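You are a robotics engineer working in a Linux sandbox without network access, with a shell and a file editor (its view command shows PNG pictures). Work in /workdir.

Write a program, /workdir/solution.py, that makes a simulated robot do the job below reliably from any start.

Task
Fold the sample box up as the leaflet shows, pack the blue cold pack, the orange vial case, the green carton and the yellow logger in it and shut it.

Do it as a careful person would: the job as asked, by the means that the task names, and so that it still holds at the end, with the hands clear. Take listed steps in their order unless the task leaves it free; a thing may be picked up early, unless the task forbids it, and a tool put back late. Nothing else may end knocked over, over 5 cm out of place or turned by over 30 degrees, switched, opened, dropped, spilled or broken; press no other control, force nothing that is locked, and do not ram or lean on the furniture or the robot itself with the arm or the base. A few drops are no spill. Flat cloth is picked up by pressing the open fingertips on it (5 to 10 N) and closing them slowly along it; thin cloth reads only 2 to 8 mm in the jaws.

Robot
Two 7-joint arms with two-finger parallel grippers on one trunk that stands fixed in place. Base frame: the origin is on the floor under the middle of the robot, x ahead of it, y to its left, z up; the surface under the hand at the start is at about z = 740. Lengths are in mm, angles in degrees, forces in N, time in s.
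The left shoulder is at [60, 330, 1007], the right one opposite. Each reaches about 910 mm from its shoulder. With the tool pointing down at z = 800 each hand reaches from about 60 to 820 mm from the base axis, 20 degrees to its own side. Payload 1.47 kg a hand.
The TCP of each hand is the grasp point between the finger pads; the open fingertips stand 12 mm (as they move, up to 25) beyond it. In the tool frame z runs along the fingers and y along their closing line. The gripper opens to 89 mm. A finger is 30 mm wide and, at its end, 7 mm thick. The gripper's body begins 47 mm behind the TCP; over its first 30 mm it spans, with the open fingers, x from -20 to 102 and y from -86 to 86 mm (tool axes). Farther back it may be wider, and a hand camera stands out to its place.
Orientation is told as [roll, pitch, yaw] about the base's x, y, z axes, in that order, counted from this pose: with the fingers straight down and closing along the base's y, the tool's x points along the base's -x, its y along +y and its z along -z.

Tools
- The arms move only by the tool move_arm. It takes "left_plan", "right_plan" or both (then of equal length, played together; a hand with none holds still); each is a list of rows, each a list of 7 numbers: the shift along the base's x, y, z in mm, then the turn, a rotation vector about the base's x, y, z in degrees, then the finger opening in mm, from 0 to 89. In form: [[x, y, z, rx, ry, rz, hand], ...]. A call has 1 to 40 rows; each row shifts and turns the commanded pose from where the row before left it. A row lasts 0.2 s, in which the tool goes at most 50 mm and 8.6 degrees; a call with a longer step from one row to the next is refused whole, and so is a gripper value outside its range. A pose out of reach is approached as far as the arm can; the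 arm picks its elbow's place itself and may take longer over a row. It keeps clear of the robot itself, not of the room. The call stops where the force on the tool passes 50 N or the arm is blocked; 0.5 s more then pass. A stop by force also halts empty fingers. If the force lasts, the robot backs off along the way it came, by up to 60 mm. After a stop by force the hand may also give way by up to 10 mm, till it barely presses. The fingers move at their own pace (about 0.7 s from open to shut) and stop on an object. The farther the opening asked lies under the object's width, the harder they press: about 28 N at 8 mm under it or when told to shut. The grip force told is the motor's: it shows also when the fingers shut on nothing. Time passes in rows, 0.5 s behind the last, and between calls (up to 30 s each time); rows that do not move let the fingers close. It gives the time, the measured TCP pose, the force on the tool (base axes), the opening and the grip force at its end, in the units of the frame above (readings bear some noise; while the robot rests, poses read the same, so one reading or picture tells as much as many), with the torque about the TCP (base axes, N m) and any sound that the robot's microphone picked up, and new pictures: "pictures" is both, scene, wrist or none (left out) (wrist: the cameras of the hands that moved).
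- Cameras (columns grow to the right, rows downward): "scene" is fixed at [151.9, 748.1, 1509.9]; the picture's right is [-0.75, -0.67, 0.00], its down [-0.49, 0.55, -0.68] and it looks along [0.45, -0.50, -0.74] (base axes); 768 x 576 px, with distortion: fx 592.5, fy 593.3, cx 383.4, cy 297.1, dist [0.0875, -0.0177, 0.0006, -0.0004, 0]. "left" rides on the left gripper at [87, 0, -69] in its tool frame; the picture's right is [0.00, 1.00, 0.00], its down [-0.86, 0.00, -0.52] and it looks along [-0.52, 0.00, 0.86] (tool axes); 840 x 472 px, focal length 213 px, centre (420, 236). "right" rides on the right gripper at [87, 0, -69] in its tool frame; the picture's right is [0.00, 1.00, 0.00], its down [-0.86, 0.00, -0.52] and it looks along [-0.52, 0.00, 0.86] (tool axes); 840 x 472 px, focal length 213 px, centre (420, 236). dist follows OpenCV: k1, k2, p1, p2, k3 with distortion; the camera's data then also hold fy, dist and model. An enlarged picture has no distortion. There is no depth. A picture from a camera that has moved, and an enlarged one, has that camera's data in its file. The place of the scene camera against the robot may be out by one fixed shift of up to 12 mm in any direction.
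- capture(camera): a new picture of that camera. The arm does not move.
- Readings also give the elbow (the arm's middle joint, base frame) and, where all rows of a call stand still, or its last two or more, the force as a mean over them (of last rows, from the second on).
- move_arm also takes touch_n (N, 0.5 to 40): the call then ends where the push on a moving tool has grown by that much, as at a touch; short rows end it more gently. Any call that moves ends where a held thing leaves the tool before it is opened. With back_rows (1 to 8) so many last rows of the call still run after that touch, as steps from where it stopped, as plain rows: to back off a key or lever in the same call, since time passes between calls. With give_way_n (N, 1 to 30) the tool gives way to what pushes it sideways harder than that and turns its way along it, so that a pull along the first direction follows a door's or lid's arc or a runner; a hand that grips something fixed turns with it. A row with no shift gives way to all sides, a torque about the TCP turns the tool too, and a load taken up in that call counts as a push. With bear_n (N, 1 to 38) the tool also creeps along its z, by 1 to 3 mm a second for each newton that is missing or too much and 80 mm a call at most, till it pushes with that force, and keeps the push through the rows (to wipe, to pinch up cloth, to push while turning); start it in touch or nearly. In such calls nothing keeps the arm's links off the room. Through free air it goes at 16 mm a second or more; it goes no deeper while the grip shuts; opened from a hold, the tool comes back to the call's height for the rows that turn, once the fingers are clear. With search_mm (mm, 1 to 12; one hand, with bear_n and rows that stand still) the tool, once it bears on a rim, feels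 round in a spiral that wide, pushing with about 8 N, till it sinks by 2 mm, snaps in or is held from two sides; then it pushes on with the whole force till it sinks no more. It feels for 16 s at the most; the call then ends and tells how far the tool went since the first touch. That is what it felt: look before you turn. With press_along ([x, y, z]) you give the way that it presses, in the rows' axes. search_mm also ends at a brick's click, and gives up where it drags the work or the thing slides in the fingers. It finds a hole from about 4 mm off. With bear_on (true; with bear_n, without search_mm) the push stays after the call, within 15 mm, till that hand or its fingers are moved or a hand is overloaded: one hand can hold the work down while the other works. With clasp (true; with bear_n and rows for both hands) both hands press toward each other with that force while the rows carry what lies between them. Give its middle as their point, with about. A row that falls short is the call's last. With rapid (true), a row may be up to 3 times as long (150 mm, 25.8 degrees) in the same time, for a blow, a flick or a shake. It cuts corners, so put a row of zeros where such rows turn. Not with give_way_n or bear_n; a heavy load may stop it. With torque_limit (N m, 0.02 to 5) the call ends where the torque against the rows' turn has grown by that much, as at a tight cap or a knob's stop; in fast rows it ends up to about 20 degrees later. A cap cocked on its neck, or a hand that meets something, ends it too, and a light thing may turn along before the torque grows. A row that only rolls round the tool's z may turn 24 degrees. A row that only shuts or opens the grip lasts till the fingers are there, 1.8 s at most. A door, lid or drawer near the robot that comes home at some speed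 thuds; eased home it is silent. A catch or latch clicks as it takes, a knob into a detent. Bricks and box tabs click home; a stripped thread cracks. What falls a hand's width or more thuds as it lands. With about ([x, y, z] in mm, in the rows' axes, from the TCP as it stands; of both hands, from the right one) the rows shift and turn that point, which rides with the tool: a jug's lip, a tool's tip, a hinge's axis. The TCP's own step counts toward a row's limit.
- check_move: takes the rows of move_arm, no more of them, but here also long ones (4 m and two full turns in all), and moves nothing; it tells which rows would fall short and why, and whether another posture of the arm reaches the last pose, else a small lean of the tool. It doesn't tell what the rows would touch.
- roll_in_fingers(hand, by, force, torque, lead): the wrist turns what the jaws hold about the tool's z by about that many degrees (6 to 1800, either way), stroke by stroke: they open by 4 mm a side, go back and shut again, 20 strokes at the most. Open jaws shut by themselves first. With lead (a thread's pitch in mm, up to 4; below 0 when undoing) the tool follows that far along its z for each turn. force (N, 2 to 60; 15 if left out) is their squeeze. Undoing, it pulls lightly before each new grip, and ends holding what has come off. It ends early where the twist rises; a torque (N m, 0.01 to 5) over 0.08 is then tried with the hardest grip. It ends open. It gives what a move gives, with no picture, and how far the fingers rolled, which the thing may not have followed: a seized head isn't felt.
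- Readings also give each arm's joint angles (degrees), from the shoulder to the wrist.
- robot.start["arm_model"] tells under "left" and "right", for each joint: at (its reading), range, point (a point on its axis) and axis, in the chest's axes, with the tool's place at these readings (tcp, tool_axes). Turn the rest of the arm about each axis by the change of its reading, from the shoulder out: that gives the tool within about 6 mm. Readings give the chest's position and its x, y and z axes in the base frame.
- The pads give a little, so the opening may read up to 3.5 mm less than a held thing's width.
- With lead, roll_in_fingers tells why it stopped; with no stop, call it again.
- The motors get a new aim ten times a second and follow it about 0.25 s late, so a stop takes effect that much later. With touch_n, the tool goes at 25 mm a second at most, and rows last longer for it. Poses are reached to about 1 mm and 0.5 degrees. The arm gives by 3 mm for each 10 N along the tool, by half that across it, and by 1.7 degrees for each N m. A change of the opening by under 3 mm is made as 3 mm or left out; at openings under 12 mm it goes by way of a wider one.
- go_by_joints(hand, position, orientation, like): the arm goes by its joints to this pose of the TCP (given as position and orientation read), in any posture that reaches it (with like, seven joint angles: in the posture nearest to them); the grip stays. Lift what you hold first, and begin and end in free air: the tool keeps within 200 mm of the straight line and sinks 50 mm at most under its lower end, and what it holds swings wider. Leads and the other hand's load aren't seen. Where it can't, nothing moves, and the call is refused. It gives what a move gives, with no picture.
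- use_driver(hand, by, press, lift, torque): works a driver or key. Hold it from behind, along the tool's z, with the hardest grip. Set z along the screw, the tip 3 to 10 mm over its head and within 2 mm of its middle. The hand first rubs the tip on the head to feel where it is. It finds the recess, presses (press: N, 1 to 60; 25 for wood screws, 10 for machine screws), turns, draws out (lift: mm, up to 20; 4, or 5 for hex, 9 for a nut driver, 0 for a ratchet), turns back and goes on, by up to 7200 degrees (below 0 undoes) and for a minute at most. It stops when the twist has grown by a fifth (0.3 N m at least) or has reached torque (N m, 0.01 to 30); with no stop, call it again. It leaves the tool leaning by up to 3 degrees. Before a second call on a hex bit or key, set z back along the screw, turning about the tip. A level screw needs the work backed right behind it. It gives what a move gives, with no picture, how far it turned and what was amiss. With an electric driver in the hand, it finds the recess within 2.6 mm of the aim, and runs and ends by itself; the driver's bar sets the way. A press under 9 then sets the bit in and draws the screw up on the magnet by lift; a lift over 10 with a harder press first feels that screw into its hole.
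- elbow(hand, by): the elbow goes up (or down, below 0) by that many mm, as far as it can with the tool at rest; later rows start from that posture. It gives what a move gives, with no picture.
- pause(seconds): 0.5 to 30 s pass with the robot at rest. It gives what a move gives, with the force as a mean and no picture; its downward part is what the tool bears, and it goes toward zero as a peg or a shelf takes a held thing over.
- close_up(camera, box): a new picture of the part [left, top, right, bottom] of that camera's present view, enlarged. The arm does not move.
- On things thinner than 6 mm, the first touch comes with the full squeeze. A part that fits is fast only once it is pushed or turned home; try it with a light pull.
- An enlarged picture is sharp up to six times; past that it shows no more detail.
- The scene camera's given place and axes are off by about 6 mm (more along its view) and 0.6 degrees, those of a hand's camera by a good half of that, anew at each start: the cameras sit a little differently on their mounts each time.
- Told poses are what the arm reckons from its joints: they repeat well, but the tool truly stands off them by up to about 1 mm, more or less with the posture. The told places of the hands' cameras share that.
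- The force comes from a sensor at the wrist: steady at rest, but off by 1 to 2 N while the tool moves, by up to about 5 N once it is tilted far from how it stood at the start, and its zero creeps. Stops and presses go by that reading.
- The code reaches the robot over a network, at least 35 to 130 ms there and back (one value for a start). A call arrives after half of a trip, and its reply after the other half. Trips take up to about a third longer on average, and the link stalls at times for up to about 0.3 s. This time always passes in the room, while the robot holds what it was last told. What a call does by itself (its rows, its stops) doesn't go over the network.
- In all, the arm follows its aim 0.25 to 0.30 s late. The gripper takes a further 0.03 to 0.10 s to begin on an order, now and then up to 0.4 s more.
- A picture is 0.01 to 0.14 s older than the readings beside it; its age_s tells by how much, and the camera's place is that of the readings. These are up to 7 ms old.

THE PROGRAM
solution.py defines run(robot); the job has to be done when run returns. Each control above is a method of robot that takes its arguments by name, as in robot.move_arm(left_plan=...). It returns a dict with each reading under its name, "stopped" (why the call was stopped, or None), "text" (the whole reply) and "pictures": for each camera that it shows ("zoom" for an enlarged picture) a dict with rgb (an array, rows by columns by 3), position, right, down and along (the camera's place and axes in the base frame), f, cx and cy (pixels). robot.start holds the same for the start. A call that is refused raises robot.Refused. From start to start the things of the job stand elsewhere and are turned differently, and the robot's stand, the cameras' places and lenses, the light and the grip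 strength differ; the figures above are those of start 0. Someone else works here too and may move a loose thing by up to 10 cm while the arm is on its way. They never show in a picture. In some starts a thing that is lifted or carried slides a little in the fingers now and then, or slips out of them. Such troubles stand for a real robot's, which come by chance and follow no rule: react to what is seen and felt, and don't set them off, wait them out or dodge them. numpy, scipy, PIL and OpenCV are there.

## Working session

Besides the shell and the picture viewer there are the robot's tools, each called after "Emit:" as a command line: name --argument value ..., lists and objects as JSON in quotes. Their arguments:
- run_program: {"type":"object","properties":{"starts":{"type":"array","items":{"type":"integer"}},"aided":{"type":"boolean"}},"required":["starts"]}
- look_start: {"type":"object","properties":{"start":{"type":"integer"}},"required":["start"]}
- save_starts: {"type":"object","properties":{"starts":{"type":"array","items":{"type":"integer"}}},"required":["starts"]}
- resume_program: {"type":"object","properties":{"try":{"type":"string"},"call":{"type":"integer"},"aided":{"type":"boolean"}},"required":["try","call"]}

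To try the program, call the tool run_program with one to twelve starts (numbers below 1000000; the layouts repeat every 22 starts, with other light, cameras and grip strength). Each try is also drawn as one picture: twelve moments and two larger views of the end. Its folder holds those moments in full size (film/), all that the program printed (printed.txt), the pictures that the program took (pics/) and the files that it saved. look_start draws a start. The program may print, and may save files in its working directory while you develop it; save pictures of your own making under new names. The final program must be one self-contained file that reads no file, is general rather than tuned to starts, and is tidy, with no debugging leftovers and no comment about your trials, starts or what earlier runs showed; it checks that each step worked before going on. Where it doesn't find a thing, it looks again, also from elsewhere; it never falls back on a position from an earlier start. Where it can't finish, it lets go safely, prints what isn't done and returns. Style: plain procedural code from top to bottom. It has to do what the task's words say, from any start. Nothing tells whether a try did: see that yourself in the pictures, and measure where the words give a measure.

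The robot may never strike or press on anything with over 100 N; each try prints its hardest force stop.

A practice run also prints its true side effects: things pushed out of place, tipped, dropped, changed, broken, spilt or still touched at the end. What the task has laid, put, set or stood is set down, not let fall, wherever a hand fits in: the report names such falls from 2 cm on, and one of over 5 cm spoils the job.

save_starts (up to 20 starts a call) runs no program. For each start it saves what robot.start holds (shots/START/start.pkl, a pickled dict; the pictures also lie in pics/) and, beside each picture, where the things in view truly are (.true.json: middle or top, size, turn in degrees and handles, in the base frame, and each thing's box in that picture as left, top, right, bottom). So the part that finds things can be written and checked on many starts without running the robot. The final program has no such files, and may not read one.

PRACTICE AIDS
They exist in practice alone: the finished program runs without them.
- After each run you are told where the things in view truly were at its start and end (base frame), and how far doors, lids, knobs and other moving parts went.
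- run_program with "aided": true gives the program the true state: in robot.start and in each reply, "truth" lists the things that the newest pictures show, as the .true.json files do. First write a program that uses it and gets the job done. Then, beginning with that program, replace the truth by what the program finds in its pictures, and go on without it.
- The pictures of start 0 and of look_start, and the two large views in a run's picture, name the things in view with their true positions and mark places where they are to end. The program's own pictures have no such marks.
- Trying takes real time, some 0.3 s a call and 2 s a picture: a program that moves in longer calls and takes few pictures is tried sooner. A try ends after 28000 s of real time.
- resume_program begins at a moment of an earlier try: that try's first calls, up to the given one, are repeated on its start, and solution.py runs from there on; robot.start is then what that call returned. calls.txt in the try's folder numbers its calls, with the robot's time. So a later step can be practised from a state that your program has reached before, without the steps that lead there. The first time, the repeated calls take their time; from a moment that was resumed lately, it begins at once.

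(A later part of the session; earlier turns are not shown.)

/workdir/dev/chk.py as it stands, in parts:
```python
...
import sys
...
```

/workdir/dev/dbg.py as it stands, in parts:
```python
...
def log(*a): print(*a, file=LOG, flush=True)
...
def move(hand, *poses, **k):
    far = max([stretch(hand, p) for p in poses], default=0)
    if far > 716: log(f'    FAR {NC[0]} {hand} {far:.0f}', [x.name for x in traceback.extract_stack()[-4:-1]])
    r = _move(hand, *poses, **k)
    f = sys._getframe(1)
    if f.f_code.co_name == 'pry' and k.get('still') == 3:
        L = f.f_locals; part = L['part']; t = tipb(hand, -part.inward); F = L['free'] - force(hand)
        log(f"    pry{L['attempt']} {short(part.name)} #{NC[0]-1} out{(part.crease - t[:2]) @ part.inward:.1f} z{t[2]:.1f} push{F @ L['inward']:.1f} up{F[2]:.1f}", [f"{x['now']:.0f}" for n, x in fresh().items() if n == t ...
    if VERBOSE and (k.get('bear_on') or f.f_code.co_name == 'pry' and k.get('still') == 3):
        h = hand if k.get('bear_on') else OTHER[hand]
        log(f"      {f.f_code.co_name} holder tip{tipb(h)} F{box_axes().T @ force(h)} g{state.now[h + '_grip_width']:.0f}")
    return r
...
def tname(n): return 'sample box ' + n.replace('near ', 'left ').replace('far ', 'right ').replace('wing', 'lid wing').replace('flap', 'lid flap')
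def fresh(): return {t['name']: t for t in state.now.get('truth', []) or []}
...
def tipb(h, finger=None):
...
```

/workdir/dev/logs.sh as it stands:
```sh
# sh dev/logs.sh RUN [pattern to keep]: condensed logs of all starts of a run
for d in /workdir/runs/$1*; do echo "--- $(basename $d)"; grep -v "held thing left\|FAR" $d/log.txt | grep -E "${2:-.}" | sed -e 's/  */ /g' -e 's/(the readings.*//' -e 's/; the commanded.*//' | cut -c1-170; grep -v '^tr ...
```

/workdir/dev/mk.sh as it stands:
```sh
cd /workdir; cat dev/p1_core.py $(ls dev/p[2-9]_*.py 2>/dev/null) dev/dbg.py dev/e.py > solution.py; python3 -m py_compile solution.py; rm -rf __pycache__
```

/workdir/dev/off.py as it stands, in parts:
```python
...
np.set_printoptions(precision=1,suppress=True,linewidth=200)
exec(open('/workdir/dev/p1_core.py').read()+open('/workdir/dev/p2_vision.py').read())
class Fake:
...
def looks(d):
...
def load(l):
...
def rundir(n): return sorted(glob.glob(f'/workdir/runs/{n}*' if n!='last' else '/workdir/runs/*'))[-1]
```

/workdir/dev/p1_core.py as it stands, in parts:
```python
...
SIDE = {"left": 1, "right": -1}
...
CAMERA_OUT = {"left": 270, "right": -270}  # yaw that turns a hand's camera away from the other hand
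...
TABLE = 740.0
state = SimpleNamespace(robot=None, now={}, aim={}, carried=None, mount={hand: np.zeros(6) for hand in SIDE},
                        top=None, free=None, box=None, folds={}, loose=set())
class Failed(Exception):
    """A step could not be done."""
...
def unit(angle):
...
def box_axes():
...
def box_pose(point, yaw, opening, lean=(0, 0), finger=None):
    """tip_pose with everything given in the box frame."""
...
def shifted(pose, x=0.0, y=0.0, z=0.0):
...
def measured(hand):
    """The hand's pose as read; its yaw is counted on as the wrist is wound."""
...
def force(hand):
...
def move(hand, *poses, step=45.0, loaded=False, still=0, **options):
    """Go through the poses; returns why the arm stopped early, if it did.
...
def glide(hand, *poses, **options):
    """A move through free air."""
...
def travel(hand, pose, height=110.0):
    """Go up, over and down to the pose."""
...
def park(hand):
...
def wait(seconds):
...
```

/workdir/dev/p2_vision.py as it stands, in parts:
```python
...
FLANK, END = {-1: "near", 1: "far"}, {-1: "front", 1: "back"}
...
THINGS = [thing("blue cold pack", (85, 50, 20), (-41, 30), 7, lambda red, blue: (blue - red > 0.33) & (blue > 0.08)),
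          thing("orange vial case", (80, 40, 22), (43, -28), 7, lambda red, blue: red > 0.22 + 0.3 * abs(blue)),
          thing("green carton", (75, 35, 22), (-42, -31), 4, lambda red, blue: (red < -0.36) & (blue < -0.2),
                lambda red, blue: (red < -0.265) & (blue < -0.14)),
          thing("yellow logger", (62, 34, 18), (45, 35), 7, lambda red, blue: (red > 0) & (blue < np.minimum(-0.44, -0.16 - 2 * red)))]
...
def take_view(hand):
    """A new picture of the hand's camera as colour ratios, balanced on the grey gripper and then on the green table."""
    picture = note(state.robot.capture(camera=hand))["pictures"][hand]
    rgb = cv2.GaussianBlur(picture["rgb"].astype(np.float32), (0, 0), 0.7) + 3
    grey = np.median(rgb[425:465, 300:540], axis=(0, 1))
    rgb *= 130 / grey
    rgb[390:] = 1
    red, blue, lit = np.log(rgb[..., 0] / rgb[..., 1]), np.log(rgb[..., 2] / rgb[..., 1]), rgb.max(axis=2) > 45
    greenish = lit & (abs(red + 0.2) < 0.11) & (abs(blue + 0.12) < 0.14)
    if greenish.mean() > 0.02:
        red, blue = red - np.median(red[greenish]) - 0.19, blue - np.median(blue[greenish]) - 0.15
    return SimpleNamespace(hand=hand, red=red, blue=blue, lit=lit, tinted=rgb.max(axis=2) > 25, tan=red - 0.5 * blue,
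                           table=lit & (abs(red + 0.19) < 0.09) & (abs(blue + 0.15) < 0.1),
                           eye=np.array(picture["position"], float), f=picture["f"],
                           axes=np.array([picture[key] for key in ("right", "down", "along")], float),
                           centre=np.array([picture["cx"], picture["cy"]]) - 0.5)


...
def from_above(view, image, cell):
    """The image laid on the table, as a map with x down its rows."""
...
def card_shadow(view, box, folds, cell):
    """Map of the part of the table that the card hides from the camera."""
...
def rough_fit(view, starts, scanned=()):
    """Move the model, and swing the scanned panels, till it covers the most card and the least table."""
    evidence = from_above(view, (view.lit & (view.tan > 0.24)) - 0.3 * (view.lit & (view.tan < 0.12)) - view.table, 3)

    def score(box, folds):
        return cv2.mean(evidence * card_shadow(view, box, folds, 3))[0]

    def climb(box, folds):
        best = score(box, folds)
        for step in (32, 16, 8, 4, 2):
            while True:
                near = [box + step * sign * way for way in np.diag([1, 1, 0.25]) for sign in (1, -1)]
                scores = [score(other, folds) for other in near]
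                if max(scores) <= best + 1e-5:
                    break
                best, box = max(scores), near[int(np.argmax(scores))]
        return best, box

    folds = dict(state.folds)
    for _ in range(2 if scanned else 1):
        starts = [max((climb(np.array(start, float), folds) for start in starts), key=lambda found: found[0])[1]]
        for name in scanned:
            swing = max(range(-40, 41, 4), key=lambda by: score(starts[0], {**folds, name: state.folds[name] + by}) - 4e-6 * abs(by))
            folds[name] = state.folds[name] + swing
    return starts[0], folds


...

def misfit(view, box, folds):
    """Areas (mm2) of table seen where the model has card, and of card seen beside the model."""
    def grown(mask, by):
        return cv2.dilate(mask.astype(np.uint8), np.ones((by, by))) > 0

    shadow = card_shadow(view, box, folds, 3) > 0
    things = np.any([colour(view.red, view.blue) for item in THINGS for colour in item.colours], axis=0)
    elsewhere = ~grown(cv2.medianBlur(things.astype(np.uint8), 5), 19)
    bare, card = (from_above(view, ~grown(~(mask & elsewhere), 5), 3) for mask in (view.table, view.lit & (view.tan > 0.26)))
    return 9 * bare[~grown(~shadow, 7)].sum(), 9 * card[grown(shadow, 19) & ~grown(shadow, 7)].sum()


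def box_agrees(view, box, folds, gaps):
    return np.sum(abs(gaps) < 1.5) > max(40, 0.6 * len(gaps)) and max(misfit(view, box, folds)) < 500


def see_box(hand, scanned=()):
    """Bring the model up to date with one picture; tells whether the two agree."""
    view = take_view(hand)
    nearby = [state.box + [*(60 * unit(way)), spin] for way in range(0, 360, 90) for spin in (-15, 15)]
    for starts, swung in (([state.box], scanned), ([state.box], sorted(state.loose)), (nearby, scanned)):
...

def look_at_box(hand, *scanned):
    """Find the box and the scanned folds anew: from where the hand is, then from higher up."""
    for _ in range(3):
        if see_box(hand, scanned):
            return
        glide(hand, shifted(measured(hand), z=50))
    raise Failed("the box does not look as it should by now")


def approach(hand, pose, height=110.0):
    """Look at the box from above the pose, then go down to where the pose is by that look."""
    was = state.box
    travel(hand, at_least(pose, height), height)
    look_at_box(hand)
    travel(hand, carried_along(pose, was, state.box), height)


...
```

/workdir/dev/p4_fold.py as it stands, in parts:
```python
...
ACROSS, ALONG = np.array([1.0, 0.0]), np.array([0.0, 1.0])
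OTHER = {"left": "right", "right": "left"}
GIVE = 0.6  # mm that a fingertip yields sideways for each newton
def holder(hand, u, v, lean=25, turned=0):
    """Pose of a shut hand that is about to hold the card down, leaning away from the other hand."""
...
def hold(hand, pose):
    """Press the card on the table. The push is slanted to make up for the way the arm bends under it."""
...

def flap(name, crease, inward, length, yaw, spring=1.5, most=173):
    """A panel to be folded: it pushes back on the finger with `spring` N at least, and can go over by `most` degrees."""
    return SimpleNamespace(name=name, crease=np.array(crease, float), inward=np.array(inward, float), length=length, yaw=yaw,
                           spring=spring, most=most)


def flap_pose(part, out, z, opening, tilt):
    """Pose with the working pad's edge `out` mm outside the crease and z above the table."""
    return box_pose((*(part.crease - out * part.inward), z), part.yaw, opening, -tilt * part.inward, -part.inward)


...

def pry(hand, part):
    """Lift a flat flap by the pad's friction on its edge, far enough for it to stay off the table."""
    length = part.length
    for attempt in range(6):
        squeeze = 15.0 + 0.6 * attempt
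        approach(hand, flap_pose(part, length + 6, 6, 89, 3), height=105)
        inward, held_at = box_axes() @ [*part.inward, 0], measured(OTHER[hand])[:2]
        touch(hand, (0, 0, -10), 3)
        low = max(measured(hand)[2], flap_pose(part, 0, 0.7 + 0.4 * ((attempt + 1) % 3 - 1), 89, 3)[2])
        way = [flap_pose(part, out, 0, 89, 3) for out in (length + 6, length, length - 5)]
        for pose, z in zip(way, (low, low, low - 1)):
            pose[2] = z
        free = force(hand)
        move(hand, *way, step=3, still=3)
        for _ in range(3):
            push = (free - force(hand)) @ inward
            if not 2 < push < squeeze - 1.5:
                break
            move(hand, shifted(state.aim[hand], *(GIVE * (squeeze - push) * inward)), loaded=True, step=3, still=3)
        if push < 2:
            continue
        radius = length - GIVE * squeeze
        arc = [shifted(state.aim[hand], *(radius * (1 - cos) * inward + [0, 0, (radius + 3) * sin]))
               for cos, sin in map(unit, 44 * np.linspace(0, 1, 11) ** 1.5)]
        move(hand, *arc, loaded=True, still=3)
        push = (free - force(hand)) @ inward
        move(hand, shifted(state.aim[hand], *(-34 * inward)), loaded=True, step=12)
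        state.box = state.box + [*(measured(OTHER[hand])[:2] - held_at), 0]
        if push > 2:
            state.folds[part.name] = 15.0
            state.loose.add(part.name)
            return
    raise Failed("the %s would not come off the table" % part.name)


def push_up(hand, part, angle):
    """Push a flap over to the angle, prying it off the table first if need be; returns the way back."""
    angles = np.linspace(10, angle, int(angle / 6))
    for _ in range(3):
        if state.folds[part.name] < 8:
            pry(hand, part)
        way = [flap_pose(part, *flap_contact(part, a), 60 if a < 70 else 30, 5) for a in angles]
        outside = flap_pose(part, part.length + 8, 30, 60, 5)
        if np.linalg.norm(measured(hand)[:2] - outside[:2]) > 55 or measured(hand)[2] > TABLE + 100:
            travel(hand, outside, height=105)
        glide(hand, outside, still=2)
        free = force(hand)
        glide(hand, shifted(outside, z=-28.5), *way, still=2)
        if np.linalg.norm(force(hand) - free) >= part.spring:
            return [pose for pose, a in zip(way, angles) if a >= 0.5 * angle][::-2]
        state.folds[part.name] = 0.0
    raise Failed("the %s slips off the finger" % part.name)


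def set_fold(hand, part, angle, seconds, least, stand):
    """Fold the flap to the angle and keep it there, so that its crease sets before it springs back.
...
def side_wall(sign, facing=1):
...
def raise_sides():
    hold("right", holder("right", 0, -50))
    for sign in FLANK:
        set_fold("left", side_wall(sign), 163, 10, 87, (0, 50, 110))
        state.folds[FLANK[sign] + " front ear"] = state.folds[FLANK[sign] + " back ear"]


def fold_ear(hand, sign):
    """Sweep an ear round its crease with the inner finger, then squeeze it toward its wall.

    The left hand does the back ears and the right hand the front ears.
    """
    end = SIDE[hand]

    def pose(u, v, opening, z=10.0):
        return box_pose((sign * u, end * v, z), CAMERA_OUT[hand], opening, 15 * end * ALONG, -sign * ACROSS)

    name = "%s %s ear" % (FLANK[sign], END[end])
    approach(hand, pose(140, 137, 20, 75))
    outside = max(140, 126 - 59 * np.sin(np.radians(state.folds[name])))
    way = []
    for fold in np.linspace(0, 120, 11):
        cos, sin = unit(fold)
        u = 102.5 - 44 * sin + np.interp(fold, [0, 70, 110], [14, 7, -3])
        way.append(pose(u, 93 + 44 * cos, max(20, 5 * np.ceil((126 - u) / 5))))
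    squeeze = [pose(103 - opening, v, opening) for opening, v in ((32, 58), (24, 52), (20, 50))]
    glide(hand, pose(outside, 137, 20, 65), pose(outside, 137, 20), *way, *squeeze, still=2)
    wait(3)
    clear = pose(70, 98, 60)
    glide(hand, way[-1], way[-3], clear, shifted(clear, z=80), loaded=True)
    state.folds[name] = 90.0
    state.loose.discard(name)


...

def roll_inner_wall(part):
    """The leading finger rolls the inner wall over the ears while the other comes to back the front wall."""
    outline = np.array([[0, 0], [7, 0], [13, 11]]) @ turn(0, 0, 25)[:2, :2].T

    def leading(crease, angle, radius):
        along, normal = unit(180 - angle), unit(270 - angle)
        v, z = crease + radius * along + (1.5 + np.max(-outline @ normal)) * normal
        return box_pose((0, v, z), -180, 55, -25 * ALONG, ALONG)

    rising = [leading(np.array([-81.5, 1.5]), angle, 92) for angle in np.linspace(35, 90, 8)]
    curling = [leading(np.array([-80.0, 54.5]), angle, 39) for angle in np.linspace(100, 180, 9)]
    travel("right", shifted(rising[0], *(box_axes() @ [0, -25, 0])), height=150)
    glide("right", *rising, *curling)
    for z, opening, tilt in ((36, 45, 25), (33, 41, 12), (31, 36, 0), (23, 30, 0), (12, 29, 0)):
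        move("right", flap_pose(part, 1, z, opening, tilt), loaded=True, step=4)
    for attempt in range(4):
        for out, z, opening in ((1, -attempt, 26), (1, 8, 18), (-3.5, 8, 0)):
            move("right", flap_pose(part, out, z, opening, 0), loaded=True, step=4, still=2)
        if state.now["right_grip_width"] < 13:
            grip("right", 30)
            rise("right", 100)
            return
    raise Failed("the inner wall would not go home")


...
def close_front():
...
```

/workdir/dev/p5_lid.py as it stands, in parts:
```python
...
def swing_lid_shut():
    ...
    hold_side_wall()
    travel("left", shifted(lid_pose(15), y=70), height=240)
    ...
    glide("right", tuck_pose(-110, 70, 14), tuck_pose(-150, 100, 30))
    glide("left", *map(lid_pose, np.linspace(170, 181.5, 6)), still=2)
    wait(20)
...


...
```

```bash
cd /workdir && cat > dev/x.py <<'EOF'
def trial(hand, part, squeeze, low, shrink, angs, split=False):
    length = part.length
    inward, held_at = box_axes() @ [*part.inward, 0], measured(OTHER[hand])[:2]
    move(hand, still=2)
    free = force(hand)
    move(hand, *[flap_pose(part, length + out, z, 89, 3) for out, z in ((6, low), (0, low), (-5, low - 1))], step=3, still=3)
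    for _ in range(4):
        felt = force(hand) - free
        push = -felt @ inward - 0.35 * max(0, felt[2])
        if not 2 < push < squeeze - 1:
            break
        move(hand, shifted(state.aim[hand], *(GIVE * (squeeze - push) * inward)), loaded=True, step=3, still=3)
    def rd():
        t = tipb(hand, -part.inward); F = free - force(hand); fr = fresh()
        a = [f"{fr[n]['now']:.1f}" for n in (tname(part.name), 'sample box wall top', 'sample box inner wall') if n in fr]
        return f"[o{(part.crease - t[:2]) @ part.inward:.1f} z{t[2]:.1f} p{F @ inward:.1f} u{F[2]:.1f} {'/'.join(a)}]"
    out = [rd()]
    radius = length - GIVE * squeeze
    start = state.aim[hand]
    arc = [shifted(start, *((radius - (radius - shrink * a) * unit(a)[0]) * inward + [0, 0, (radius + 3 - shrink * a) * unit(a)[1]])) for a in angs]
    for piece in ([[p] for p in arc] if split else [arc]):
        move(hand, *piece, loaded=True, still=2); out.append(rd())
    move(hand, shifted(state.aim[hand], *(-40 * inward)), loaded=True, step=12); out.append(rd())
    state.box = state.box + [*(measured(OTHER[hand])[:2] - held_at), 0]
    log(f"S{squeeze} Z{low}", *out)
def experiment():
    part = flap("front wall", (0, -81.5), ALONG, 111, -180, spring=0, most=92)
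    approach("right", flap_pose(part, 117, 6, 89, 3), height=105)
    A = [3.9, 7.2, 11, 15.6, 20.4, 25.8, 31.5, 37.6, 44]
    trial("right", part, 11.5, 0.5, 0.2, A, True)
    state.folds['front wall'] = 15.; state.loose.add('front wall')
    close_front()
    raise Failed('end')
EOF
python3 dev/res.py 053_start26 5 x
```

```text
053_start26 call 127
```

Emit:
resume_program --try "053_start26" --call 127 --aided true

```text
start 26: the program ran to its end; ended at 420 s after 71 calls; force stops 0; side effects: none; picture: runs/056_start26/film.png
truly, at the start (base frame, mm): sample box middle [542.0, 142.0, 741.0], turned -6.0 degrees; blue cold pack middle [798.0, -49.0, 750.0], turned 144.0 degrees; sample box inside top [542.0, 144.0, 743.0], turned -6.0 degrees; orange vial case middle [607.0, -125.0, 751.0], turned -82.0 degrees; green carton middle [440.0, -171.0, 751.0], turned 140.0 degrees; yellow logger middle [495.0, -304.0, 749.0], turned -1.0 degrees; sample box back wall middle [552.0, 250.0, 741.0], turned to -0.0 degrees (shut 90.0, open 0.0); sample box left back ear middle [425.0, 261.0, 741.0], turned to 0.0 degrees (shut 90.0, open 0.0); sample box left side middle [414.0, 154.0, 741.0], turned to 0.0 degrees (shut 90.0, open 0.0); sample box lid middle [562.0, 352.0, 741.0], turned to 0.0 degrees (shut 90.0, open 0.0); sample box left lid wing middle [445.0, 367.0, 741.0], turned to 0.0 degrees (shut 90.0, open 0.0); sample box front wall middle [531.0, 34.0, 741.0], turned to -0.0 degrees (shut 90.0, open 0.0); sample box left front ear middle [404.0, 47.0, 741.0], turned to -0.0 degrees (shut 90.0, open 0.0); sample box right back ear middle [679.0, 237.0, 741.0], turned to 0.0 degrees (shut 90.0, open 0.0); sample box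 right side middle [669.0, 130.0, 741.0], turned to 0.0 degrees (shut 90.0, open 0.0); sample box inner wall middle [525.0, -25.0, 741.0], turned to -0.0 degrees (shut 90.0, open 0.0)
truly, at the end (base frame, mm): sample box middle [544.0, 233.0, 741.0], turned 1.0 degrees; blue cold pack middle [696.0, -92.0, 750.0], turned 158.0 degrees; sample box inside top [544.0, 235.0, 743.0], turned 1.0 degrees; orange vial case middle [607.0, -125.0, 751.0], turned -82.0 degrees; green carton middle [440.0, -171.0, 751.0], turned 140.0 degrees; yellow logger middle [495.0, -304.0, 749.0], turned -1.0 degrees; sample box wall top middle [545.0, 154.0, 794.0], turned to 91.0 degrees (shut 90.0, open 0.0); sample box inner wall middle [545.0, 158.0, 768.0], turned to 88.3 degrees (shut 90.0, open 0.0); sample box front wall middle [545.0, 151.0, 768.0], turned to 89.5 degrees (shut 90.0, open 0.0); sample box right front ear middle [618.0, 156.0, 768.0], turned to 89.6 degrees (shut 90.0, open 0.0); sample box left front ear middle [473.0, 153.0, 768.0], turned to 89.6 degrees (shut 90.0, open 0.0); sample box right side middle [646.0, 235.0, 768.0], turned to 89.4 degrees (shut 90.0, open 0.0); sample box left side middle [443.0, 231.0, 768.0], turned to 90.3 degrees (shut 90.0, open 0.0); sample box left lid wing middle [423.0, 445.0, 742.0], turned to 0.0 degrees (shut 90.0, open 0.0); sample box right back ear middle [615.0, 312.0, 768.0], turned to 91.0 degrees (shut 90.0, open 0.0); sample box left back ear middle [470.0, 309.0, 768.0], turned to 91.9 degrees (shut 90.0, open 0.0)
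truly, parts that move: sample box back wall turns from 90 (shut) to 0 (open) degrees: -0 at the start, -0 to 0.6 on the way, 0.2 at the end; sample box left back ear turns from 90 (shut) to 0 (open) degrees: 0 at the start, 0 to 91.9 on the way, 91.9 at the end; sample box left side turns from 90 (shut) to 0 (open) degrees: 0 at the start, 0 to 90.3 on the way, 90.3 at the end; sample box lid turns from 90 (shut) to 0 (open) degrees: 0 at the start, -0.4 to 0 on the way, -0.4 at the end; sample box left lid wing turns from 90 (shut) to 0 (open) degrees: 0 at the start, 0 to 0 on the way, 0 at the end; sample box front wall turns from 90 (shut) to 0 (open) degrees: -0 at the start, -0 to 90.6 on the way, 89.5 at the end; sample box left front ear turns from 90 (shut) to 0 (open) degrees: -0 at the start, -0 to 92.3 on the way, 89.6 at the end; sample box right back ear turns from 90 (shut) to 0 (open) degrees: 0 at the start, 0 to 91 on the way, 91 at the end
Stopped: end. Not done: experiment; fold the lid's wings and flap; raise the back wall; pack the things; shut the lid.
```

```bash
cd /workdir && cat runs/056_start26/log.txt | cut -c1-500 | sed 's/\] \[/]\n [/g'
```

```text
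  look#129 r ok n177/213 a[0 0] err[ 0.1 -0.4  0.1] FS86/86 NS90/88
S11.5 Z0.5 [o109.1 z0.6 p13.3 u-5.6 -0.0/-0.0/0.0]
 [o108.6 z4.7 p11.9 u-0.1 0.7/1.4/1.3]
 [o107.6 z10.4 p12.6 u-0.6 1.5/3.9/3.7]
 [o105.7 z18.0 p12.6 u-1.5 1.7/7.7/7.6]
 [o102.6 z26.7 p12.9 u-2.8 3.2/11.1/10.9]
 [o97.8 z35.8 p12.0 u-3.6 4.3/15.6/14.8]
 [o91.4 z45.1 p8.9 u-3.2 5.6/24.8/14.8]
 [o79.3 z52.2 p0.1 u-0.4 0.1/6.2/-1.5]
 [o72.2 z60.4 p0.1 u-0.2 0.1/6.2/-1.5]
 [o65.0 z68.1 p0.5 u-0.1 0.1/6.2/-1.5]
 [o104.3 z68.2 p-0.4 u0.1 0.1/6.2/-1.5]
#147 t311 push_up f r tip[ -0.2 -65.1 100.4] F[-0.4 -0.6  0.1] g30 inner-2 NbE92 NfE92 NS88 FbE91 FfE92 FS86  top7
  look#151 r ok n211/248 a[0 0] err[-0.6 -1.2 -0.1] FS86/86 f-1/0 NS91/88  top7/7
  look#153 r ok n175/213 a[0 0] err[-0.7 -0.8  0. ] FS86/86 f-2/0 NS91/88  top9/7
    pry0 f #156 out109.7 z0.7 push5.1 up-3.0 ['-0']
    pry0 f #157 out109.2 z0.5 push13.1 up-5.3 ['-0']
    pry0 f #158 out108.7 z0.6 push14.5 up-4.9 ['-0']
    pry0 f #159 out71.9 z72.1 push2.3 up-0.2 ['29']
#160 t340 pry f r tip[   0.3 -142.3   74.8] F[ 0.2 -0.5 -0.1] g89 f8 NbE92 NfE92 NS88 FbE91 FfE92 FS86  top8
#162 t346 push_up f r tip[  0.4 -65.6 100.3] F[-1.1 -1.9  0.5] g30 f80 inner6 NbE92 NfE92 NS88 FbE91 FfE92 FS86  top17
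  look#166 r ok n199/246 a[0 0] err[-0.1 -0.6  0.1] FS86/86 f44/45 NS90/88  top15/10
    STOP 172 stopped in row 3 (right hand): the held thing left the tool; the commanded pose is now the measured one
#179 t388 roll_inner_wall f r tip[ -0.5 -78.4  74.6] F[-0.5 -0.8 -0.4] g30 f90 inner99 NbE92 NfE90 NS90 FbE91 FfE90 FS89  top80
    SOUND 180 heard: click, click
    FAR 188 right 736 ['press_tabs_home', 'travel', 'glide']
    FAR 193 right 736 ['close_front', 'travel', 'glide']
  look#194 r ok n331/356 a[0 0] err[-0.2 -0.1 -0.1] 
FAILED experiment:1297 end
    FAR 198 right 725 ['run', 'run', 'let_go']
```

```bash
cd /workdir
python3 - <<'EOF'
s=open('dev/p4_fold.py').read()
old=s[s.index("def flap(name"):s.index("def flap_pose")]
s=s.replace(old,'''def flap(name, crease, inward, length, yaw, spring=1.5, most=173, curl=0.04):
    """A panel to be folded.

    It pushes back on the finger with `spring` N at least, can go over by `most` degrees,
    and gets shorter by `curl` mm for each degree that it is lifted by its edge.
    """
    return SimpleNamespace(name=name, crease=np.array(crease, float), inward=np.array(inward, float), length=length, yaw=yaw,
                           spring=spring, most=most, curl=curl)


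''')
old=s[s.index("def pry("):s.index("def push_up")]
s=s.replace(old,'''def pry(hand, part):
    """Lift a flat flap by the pad's friction on its edge, far enough for it to stay off the table."""
    def push():
        felt = force(hand) - free
        return -felt @ inward - 0.35 * max(0.0, felt[2]) * (measured(hand)[2] < TABLE + 16)

    for attempt in range(10):
        squeeze, low = 13.5 + 0.5 * min(attempt, 4), (0.5, 0.0, 1.1)[attempt % 3]
        approach(hand, flap_pose(part, part.length + 6, 6, 89, 3), height=105)
        move(hand, still=2)
        inward, free, held_at = box_axes() @ [*part.inward, 0], force(hand), measured(OTHER[hand])[:2]
        way = [flap_pose(part, part.length + out, z, 89, 3) for out, z in ((6, low), (0, low), (-5, low - 1))]
        move(hand, *way, step=3, still=3)
        for _ in range(3):
            if 1.5 < push() < squeeze - 1.2:
                move(hand, shifted(state.aim[hand], *(GIVE * (squeeze - push()) * inward)), loaded=True, step=3, still=3)
        if push() < 2:
            continue
        angles = 44 * np.linspace(0, 1, 11) ** 1.5
        radii = part.length - GIVE * squeeze - part.curl * angles
        arc = [shifted(state.aim[hand], *((radii[0] - radius * cos) * inward + [0, 0, (radius + 3) * sin]))
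               for radius, cos, sin in zip(radii, *unit(angles))]
        move(hand, *arc, loaded=True, still=3)
        lifted = push() > 1.8
        move(hand, shifted(state.aim[hand], *(-40 * inward)), loaded=True, step=12)
        state.box = state.box + [*(measured(OTHER[hand])[:2] - held_at), 0]
        state.loose.add(part.name)
        if lifted:
            state.folds[part.name] = 15.0
            return
    raise Failed("the %s would not come off the table" % part.name)


''')
s=s.replace('''    for sign in FLANK:
        set_fold("left", side_wall(sign), 163, 10, 87, (0, 50, 110))
        state.folds[FLANK[sign] + " front ear"] = state.folds[FLANK[sign] + " back ear"]
''','''    for sign in FLANK:
        set_fold("left", side_wall(sign), 164.5 + 1.5 * sign, 10, 87, (0, 50, 110))
        state.folds[FLANK[sign] + " front ear"] = state.folds[FLANK[sign] + " back ear"]
''')
old=s[s.index("def fold_ear("):s.index("def roll_inner_wall")]
s=s.replace(old,'''def sweep_ear(hand, sign, angle):
    """Sweep an ear from that angle round its crease with the inner finger, then squeeze it toward its wall."""
    end = SIDE[hand]

    def pose(u, v, opening, z=10.0):
        return box_pose((sign * u, end * v, z), CAMERA_OUT[hand], opening, 15 * end * ALONG, -sign * ACROSS)

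    folds = np.linspace(np.clip(angle - 35, -110, -40), -10, 6)
    behind = [pose(114.5 - 46 * sin, 66 + 46 * cos, 20) for cos, sin in map(unit, folds)]
    way = []
    for fold in np.linspace(0, 120, 11):
        cos, sin = unit(fold)
        u = 102.5 - 44 * sin + np.interp(fold, [0, 70, 110], [14, 7, -3])
        way.append(pose(u, 93 + 44 * cos, max(20, 5 * np.ceil((126 - u) / 5))))
    squeeze = [pose(103 - opening, v, opening) for opening, v in ((32, 58), (24, 52), (20, 50))]
    travel(hand, shifted(behind[0], z=60))
    glide(hand, *behind, *way, *squeeze, still=2)
    wait(3)
    clear = pose(70, 98, 60)
    glide(hand, way[-1], way[-3], clear, shifted(clear, z=80), loaded=True)


def fold_two_ears(hand):
    """The left hand does the back ears and the right hand the front ears, till neither is seen to stand out."""
    ears = {"%s %s ear" % (FLANK[sign], END[SIDE[hand]]): sign for sign in (1, -1)}
    for _ in range(7):
        travel(hand, box_pose((0, 80 * SIDE[hand], 120), CAMERA_OUT[hand], 89))
        look_at_box(hand, *ears)
        name = next((name for name in ears if state.folds[name] < 60), None)
        if name is None:
            state.folds.update(dict.fromkeys(ears, 90.0))
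            state.loose -= set(ears)
            return
        sweep_ear(hand, ears[name], state.folds[name])
        state.folds[name] = 90.0
    raise Failed("the %s would not stay in" % name)


def fold_ears():
    fold_two_ears("left")
    park("right")
    hold("left", holder("left", 0, 58, lean=12))
    fold_two_ears("right")


''')
s=s.replace("-180, spring=0, most=92)","-180, spring=0, most=92, curl=0.2)")
open('dev/p4_fold.py','w').write(s)
s=open('dev/p2_vision.py').read()
s=s.replace('''            swing = max(range(-40, 41, 4), key=lambda by: score(starts[0], {**folds, name: state.folds[name] + by}) - 4e-6 * abs(by))
            folds[name] = state.folds[name] + swing
''','''            was = state.folds[name]
            angles = np.arange(was + 40, -110 if name.endswith(" ear") else was - 41, -4)
            folds[name] = max(angles, key=lambda angle: score(starts[0], {**folds, name: angle}) - 4e-6 * min(40, abs(angle - was)))
''')
open('dev/p2_vision.py','w').write(s)
s=open('dev/p5_lid.py').read()
s=s.replace("np.linspace(170, 181.5, 6)","np.linspace(170, 180.5, 6)")
open('dev/p5_lid.py','w').write(s)
s=open('dev/dbg.py').read()
s=s.replace("if f.f_code.co_name == 'pry' and k.get('still') == 3:\n        L","if f.f_code.co_name == 'pry' and k.get('still') == 3 and (k.get('step') is None or len(poses) > 1):\n        L")
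open('dev/dbg.py','w').write(s)
EOF
sh dev/logs.sh 053 "BAD|a\[[0-9 ]*[0-9]{3}" | cut -c1-150
```

```text
--- 053_start25
 look#83 l BAD n225/251 a[ 0 911] err[-0.1 -0.9 -0.1] FfE-10/-10 FS87/86 NbE-37/-38 NfE-38/-38 NS95/94
 look#85 l BAD n284/306 a[ 0 525] err[ 0.3 -1.5 -0.2] FfE-11/-10 FS87/86 NbE-37/-38 NfE-38/-38 NS95/94
 look#105 r BAD n221/257 a[ 0 1244] err[-1. -0.2 0. ] FS91/86 NfE-37/-38 NS91/90
 look#233 r BAD n344/389 a[ 0 840] err[-0.4 0.1 -0. ] FW101/98 flap66/61 NW103/100
 look#324 r BAD n378/423 a[ 0 807] err[-0.4 -0. -0.2] b32/32 FW98 flap59/61 NW103
The box is folded, packed and shut.
--- 053_start26
 look#321 r ok n120/134 a[123 0] err[ 1.4 0. -0.1] b34/31 FW99 flap57 NW100
 look#360 r BAD n392/454 a[ 0 1521] err[-0. 0.2 0. ] b88/90 FW94/95 flap61/59 lid38/35 NW225/99
The box is folded, packed and shut.
--- 053_start28
The box is folded, packed and shut.
--- 053_start30
 look#76 l BAD n217/230 a[4156 0] err[ 2.3 -0.6 0.3] FbE-31/-32 FfE-30/-32 FS93/93 NbE-40 NfE1/-38 NS93/94
 look#82 l ok n221/263 a[ 0 223] err[-2. 1.7 -0.3] FfE-37/-32 FS92/88 NbE-37/-38 NfE-34/-38 NS95/94
 look#89 l BAD n271/297 a[ 0 855] err[0.7 0.7 0.1] FfE-32 FS89/88 NfE-37/-39 NS95/94
 look#91 l BAD n268/298 a[ 0 510] err[0.6 0.1 0.1] FfE-32 FS89/88 NfE-38/-39 NS94/94
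 look#93 l ok n288/312 a[ 0 291] err[ 0.8 -0.4 0.1] FfE-32/-32 FS89/88 NfE-38/-39 NS94/94
 look#98 r BAD n191/198 a[2509 1034] err[ 1.7 -0.9 0.1] FfE-32/-32 FS89/88 NfE-38 NS95/94
 look#100 r BAD n258/280 a[1092 703] err[ 1.8 -1.8 0.3] FfE-31/-32 FS89/88 NfE-38 NS96/94
 look#102 r BAD n293/318 a[574 744] err[ 2.1 -1.7 0.2] FfE-31/-32 FS88/88 NfE-39 NS95/94
Stopped: the box does not look as it should by now. Not done: fold the ears in; fold the front wall over; fold the lid's wings and flap; raise the bac
--- 053_start32
The box is folded, packed and shut.
--- 053_start34
 look#228 l ok n333/413 a[ 0 113] err[ 0.4 -0.8 0. ] FW100/98 flap61/61 NW100
The box is folded, packed and shut.
```

```bash
cd /workdir && cat dev/v.py dev/redo.py && cat > tmp/m.py <<'EOF'
exec(open('/workdir/dev/off.py').read())
ims=[]
for r,c in (('053_start25',105),('053_start25',233),('053_start26',360),('053_start30',89)):
    l=looks(rundir(r))[c]; v=load(l); im=cv2.imread(v.file)
    rgb=cv2.GaussianBlur(im[...,::-1].astype(np.float32),(0,0),.7)+3; rgb*=130/np.median(rgb[425:465,300:540],axis=(0,1))
    tab=np.median(rgb[v.table],axis=0); print(tab)
    white=v.lit&(abs(v.red)<.08)&(abs(v.blue)<.1)&(rgb[...,1]>1.15*tab[1]); white[390:]=0
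    o=im.copy(); o[white]=(255,0,255); o[v.lit&(v.tan>.26)]=(0,0,255)
    ims.append(np.hstack([im,o])[:400])
cv2.imwrite('/workdir/tmp/a.png',cv2.resize(np.vstack(ims),None,fx=.7,fy=.7,interpolation=cv2.INTER_AREA))
EOF
python3 tmp/m.py
```

```text
# python3 dev/v.py RUN call call ... : looks with item masks and the box model as it was before the look
exec(open('/workdir/dev/off.py').read())
import sys
L=looks(rundir(sys.argv[1])); out=[]
for c in sys.argv[2:]:
    v=load(L[int(c)]); im=draw(v,state.box,state.folds,1) if state.box is not None else cv2.imread(v.file)
    for it in THINGS:
        m=(it.colours[-1](v.red,v.blue)&v.tinted).astype(np.uint8)
        cv2.drawContours(im,cv2.findContours(m,cv2.RETR_EXTERNAL,cv2.CHAIN_APPROX_NONE)[0],-1,dict(b=(255,255,0),o=(255,0,255),g=(0,0,255),y=(255,0,0))[it.name[0]],1)
    cv2.putText(im,c,(70,14),0,.5,(0,0,255),1); out.append(im[:400,60:780])
if len(out)%2 and len(out)>1: out.append(out[0]*0)
cv2.imwrite('/workdir/tmp/a.png',np.vstack([np.hstack(out[i:i+2]) for i in range(0,len(out),2)]))
# python3 dev/re.py RUN call [scanned names]: redo a look offline
exec(open('/workdir/dev/off.py').read())
import sys
L=looks(rundir(sys.argv[1])); l=L[int(sys.argv[2])]; v=load(l); extra=sys.argv[3:]
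state.loose=set(state.loose)|set(extra); t=time.time()
box,folds,g=fine_fit([v],*rough_fit(v,[state.box],extra))
print(box,{n:round(float(folds[n])) for n in state.loose},np.sum(abs(g)<1.5),len(g),misfit(v,box,folds),time.time()-t)
print(l['truth']['sample box']['centre'],{n[11:]:round(t['now']) for n,t in l['truth'].items() if abs(t.get('now',0))>1})
cv2.imwrite('/workdir/tmp/a.png',draw(v,box,folds,1))
[124.3 137.7 128.1]
[134.8 146.8 135.5]
[132.1 145.4 138.2]
[108.9 128.6 119.8]
```

View /workdir/tmp/a.png

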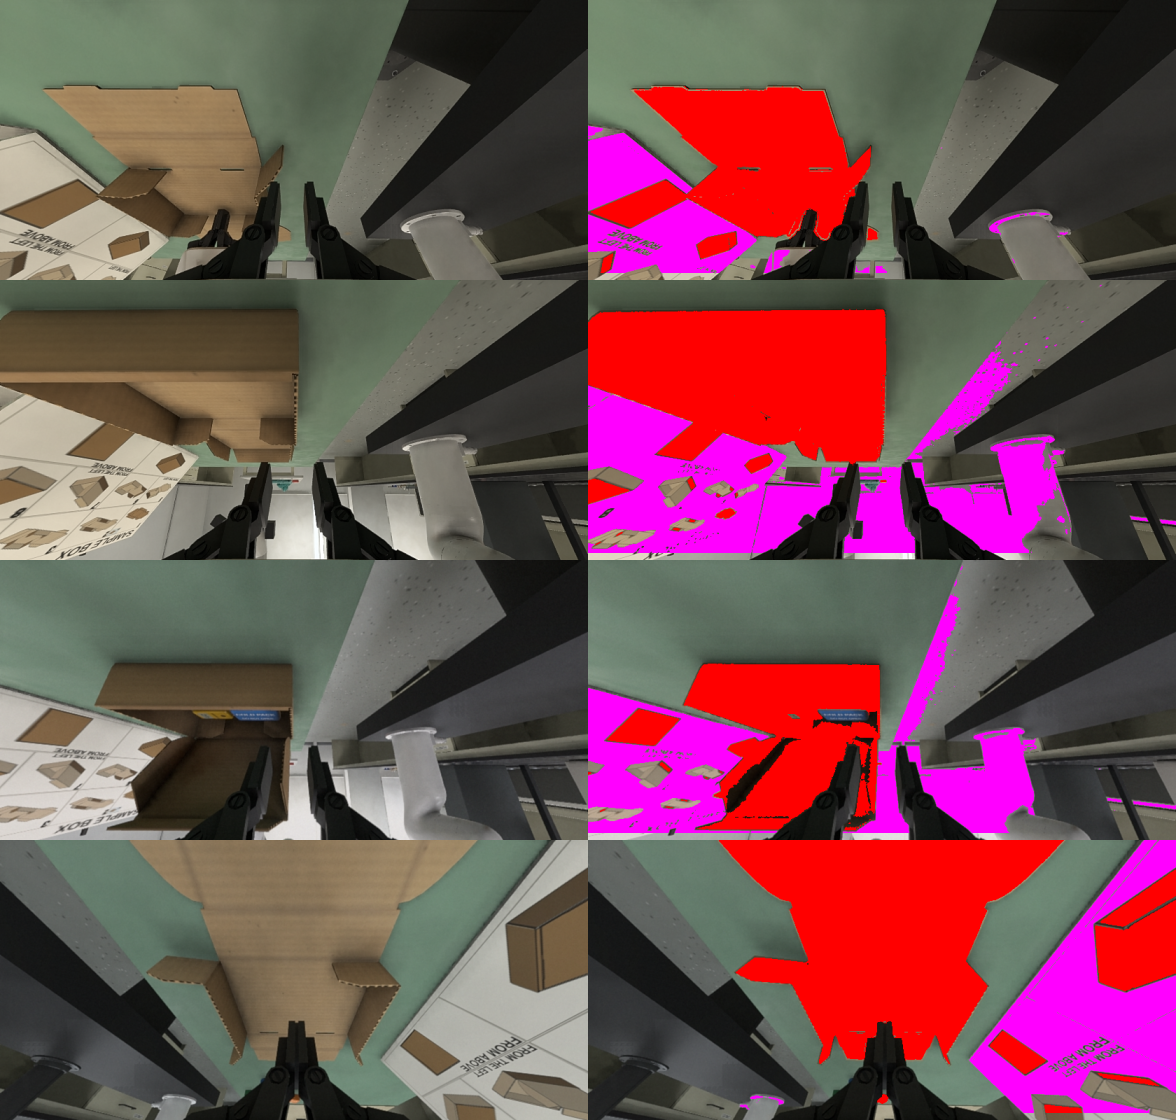

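```bash
cd /workdir && python3 - <<'EOF'
s=open('dev/p2_vision.py').read()
s=s.replace('''                           table=lit & (abs(red + 0.19) < 0.09) & (abs(blue + 0.15) < 0.1),
''','''                           table=lit & (abs(red + 0.19) < 0.09) & (abs(blue + 0.15) < 0.1),
                           white=(rgb[..., 1] > 135) & (abs(red) < 0.1) & (abs(blue) < 0.12),
''')
old=s[s.index("def misfit"):s.index("def box_agrees")]
s=s.replace(old,'''def misfit(view, box, folds):
    """Areas (mm2) of table seen where the model has card, and of card seen beside the model.

    The things and the brown drawings on the white leaflet are left out.
    """
    def grown(mask, by):
        return cv2.dilate(mask.astype(np.uint8), np.ones((by, by))) > 0

    things = np.any([colour(view.red, view.blue) for item in THINGS for colour in item.colours], axis=0)
    elsewhere = ~grown(cv2.medianBlur(things.astype(np.uint8), 5), 19)
    leaflet = np.zeros(things.shape, np.uint8)
    for outline in cv2.findContours(cv2.medianBlur(view.white.astype(np.uint8), 5), cv2.RETR_EXTERNAL, cv2.CHAIN_APPROX_SIMPLE)[0]:
        cv2.fillConvexPoly(leaflet, cv2.convexHull(outline), 1)
    shadow = card_shadow(view, box, folds, 3) > 0
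    bare, card = (from_above(view, ~grown(~(mask & elsewhere), 5), 3)
                  for mask in (view.table, view.lit & (view.tan > 0.26) & ~grown(leaflet, 15)))
    return 9 * bare[~grown(~shadow, 7)].sum(), 9 * card[grown(shadow, 19) & ~grown(shadow, 7)].sum()


''')
open('dev/p2_vision.py','w').write(s)
EOF
python3 dev/chk.py 053 & python3 dev/chk.py 052; wait
```

```text
052_start1 32 
52_start11 18 78:630/678 148:0/1359 150:40/1198 152:309/662
52_start17 35 80:166/0
052_start5 32 61:208/0
052_start7 32 253:124/0
052_start9 34 69:373/0 309:209/0
53_start25 41 
53_start26 38 72:271/0 321:123/0
53_start28 34 81:0/683
53_start30 16 52:215/0 67:0/144 76:4156/0 89:0/855 91:0/510 93:0/291 98:2509/1034 100:1092/703 102:574/744
53_start32 39 
53_start34 36 51:713/695
```

```bash
cd /workdir && sh dev/logs.sh 052_start11 "look#1[45]|FAIL|push_up f" | cut -c1-150; python3 dev/redo.py 052_start11 148 "front wall"
```

```text
--- 052_start11
 look#148 r BAD n93/123 a[ 5 2021] err[ 2.4 23.8 -0. ] FS91/87 NS86/89
 look#148 r BAD n94/123 a[ 5 2021] err[ 2.4 23.8 -0. ] FS91/87 NS86/89
 look#148 r BAD n93/123 a[ 5 2021] err[ 2.4 23.8 -0. ] FS91/87 NS86/89
 look#150 r BAD n97/158 a[ 158 1679] err[ 3.6 23.9 -0.7] FS92/87 NS85/89
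 look#150 r BAD n102/158 a[ 158 1679] err[ 3.4 23.9 -0.6] FS92/87 NS85/89
 look#150 r BAD n97/158 a[ 158 1679] err[ 3.6 23.9 -0.7] FS92/87 NS85/89
 look#152 r BAD n132/181 a[ 976 1088] err[ 0. 24.2 0.2] FS88/87 NS90/89
 look#152 r BAD n133/183 a[ 967 1088] err[ 0. 24.2 0.2] FS88/87 NS90/89
 look#152 r BAD n132/181 a[ 976 1088] err[ 0. 24.2 0.2] FS88/87 NS90/89
FAILED look_at_box:460 < approach:467 < pry:742 < push_up:777 < fold_over:793 < close_front:938 the box does not look as it should by now
Stopped: the box does not look as it should by now. Not done: fold the front wall over; fold the lid's wings and flap; raise the back wall; pack the t
[547.  238.5   1.9] {'near side': 91, 'front wall': 43, 'far side': 87} 155 201 (np.float32(0.0), np.float32(0.0)) 0.18057632446289062
[548.0, 238.0, 741.0] {'inner wall': 1, 'left back ear': 91, 'wall top': 8, 'right back ear': 91, 'front wall': 38, 'left side': 89, 'right side': 87, 'left front ear': 92, 'right front ear': 91}
```

View /workdir/tmp/a.png

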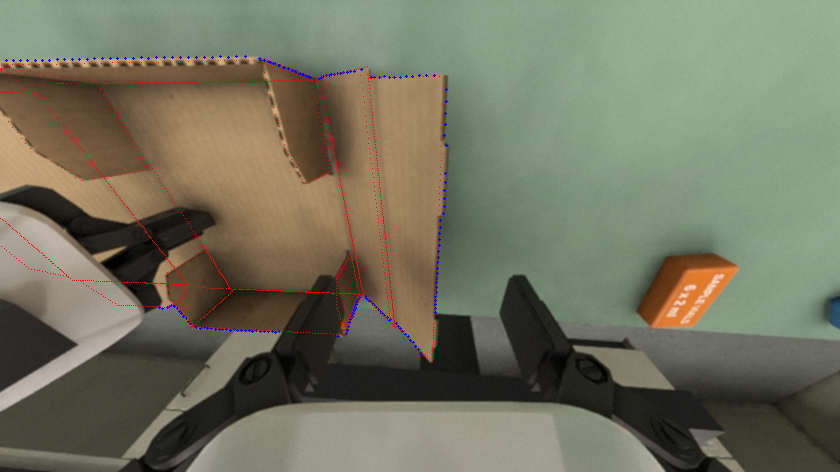

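```bash
cd /workdir && python3 - <<'EOF'
s=open('dev/p2_vision.py').read()
s=s.replace('''def approach(hand, pose, height=110.0):''','''def approach(hand, pose, *scanned, height=110.0):''')
s=s.replace('''    look_at_box(hand)
    travel(hand, carried_along''','''    look_at_box(hand, *scanned)
    travel(hand, carried_along''')
open('dev/p2_vision.py','w').write(s)
s=open('dev/p4_fold.py').read()
s=s.replace('''        approach(hand, flap_pose(part, part.length + 6, 6, 89, 3), height=105)
        move(hand, still=2)
''','''        approach(hand, flap_pose(part, part.length + 6, 6, 89, 3), *state.loose & {part.name}, height=105)
        if attempt and state.folds[part.name] > 14:
            return
        move(hand, still=2)
''')
open('dev/p4_fold.py','w').write(s)
EOF
grep -n "approach(" dev/p[2-6]*.py; sh dev/mk.sh; cat > dev/clean.sh <<'EOF'
cd /workdir; cat dev/p1_core.py dev/p[2-6]_*.py > solution.py; python3 -m py_compile solution.py; rm -rf __pycache__; wc -l solution.py
EOF
sh dev/clean.sh
```

```text
dev/p2_vision.py:257:def approach(hand, pose, *scanned, height=110.0):
dev/p4_fold.py:18:    approach(hand, pose, height=130)
dev/p4_fold.py:59:        approach(hand, flap_pose(part, part.length + 6, 6, 89, 3), *state.loose & {part.name}, height=105)
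dev/p5_lid.py:12:    approach("right", box_pose((-101.5, -30, 40), -270, 35, -42 * ALONG), height=130)
dev/p5_lid.py:27:    approach("left", pose(0, 35), height=130)
1157 solution.py
```

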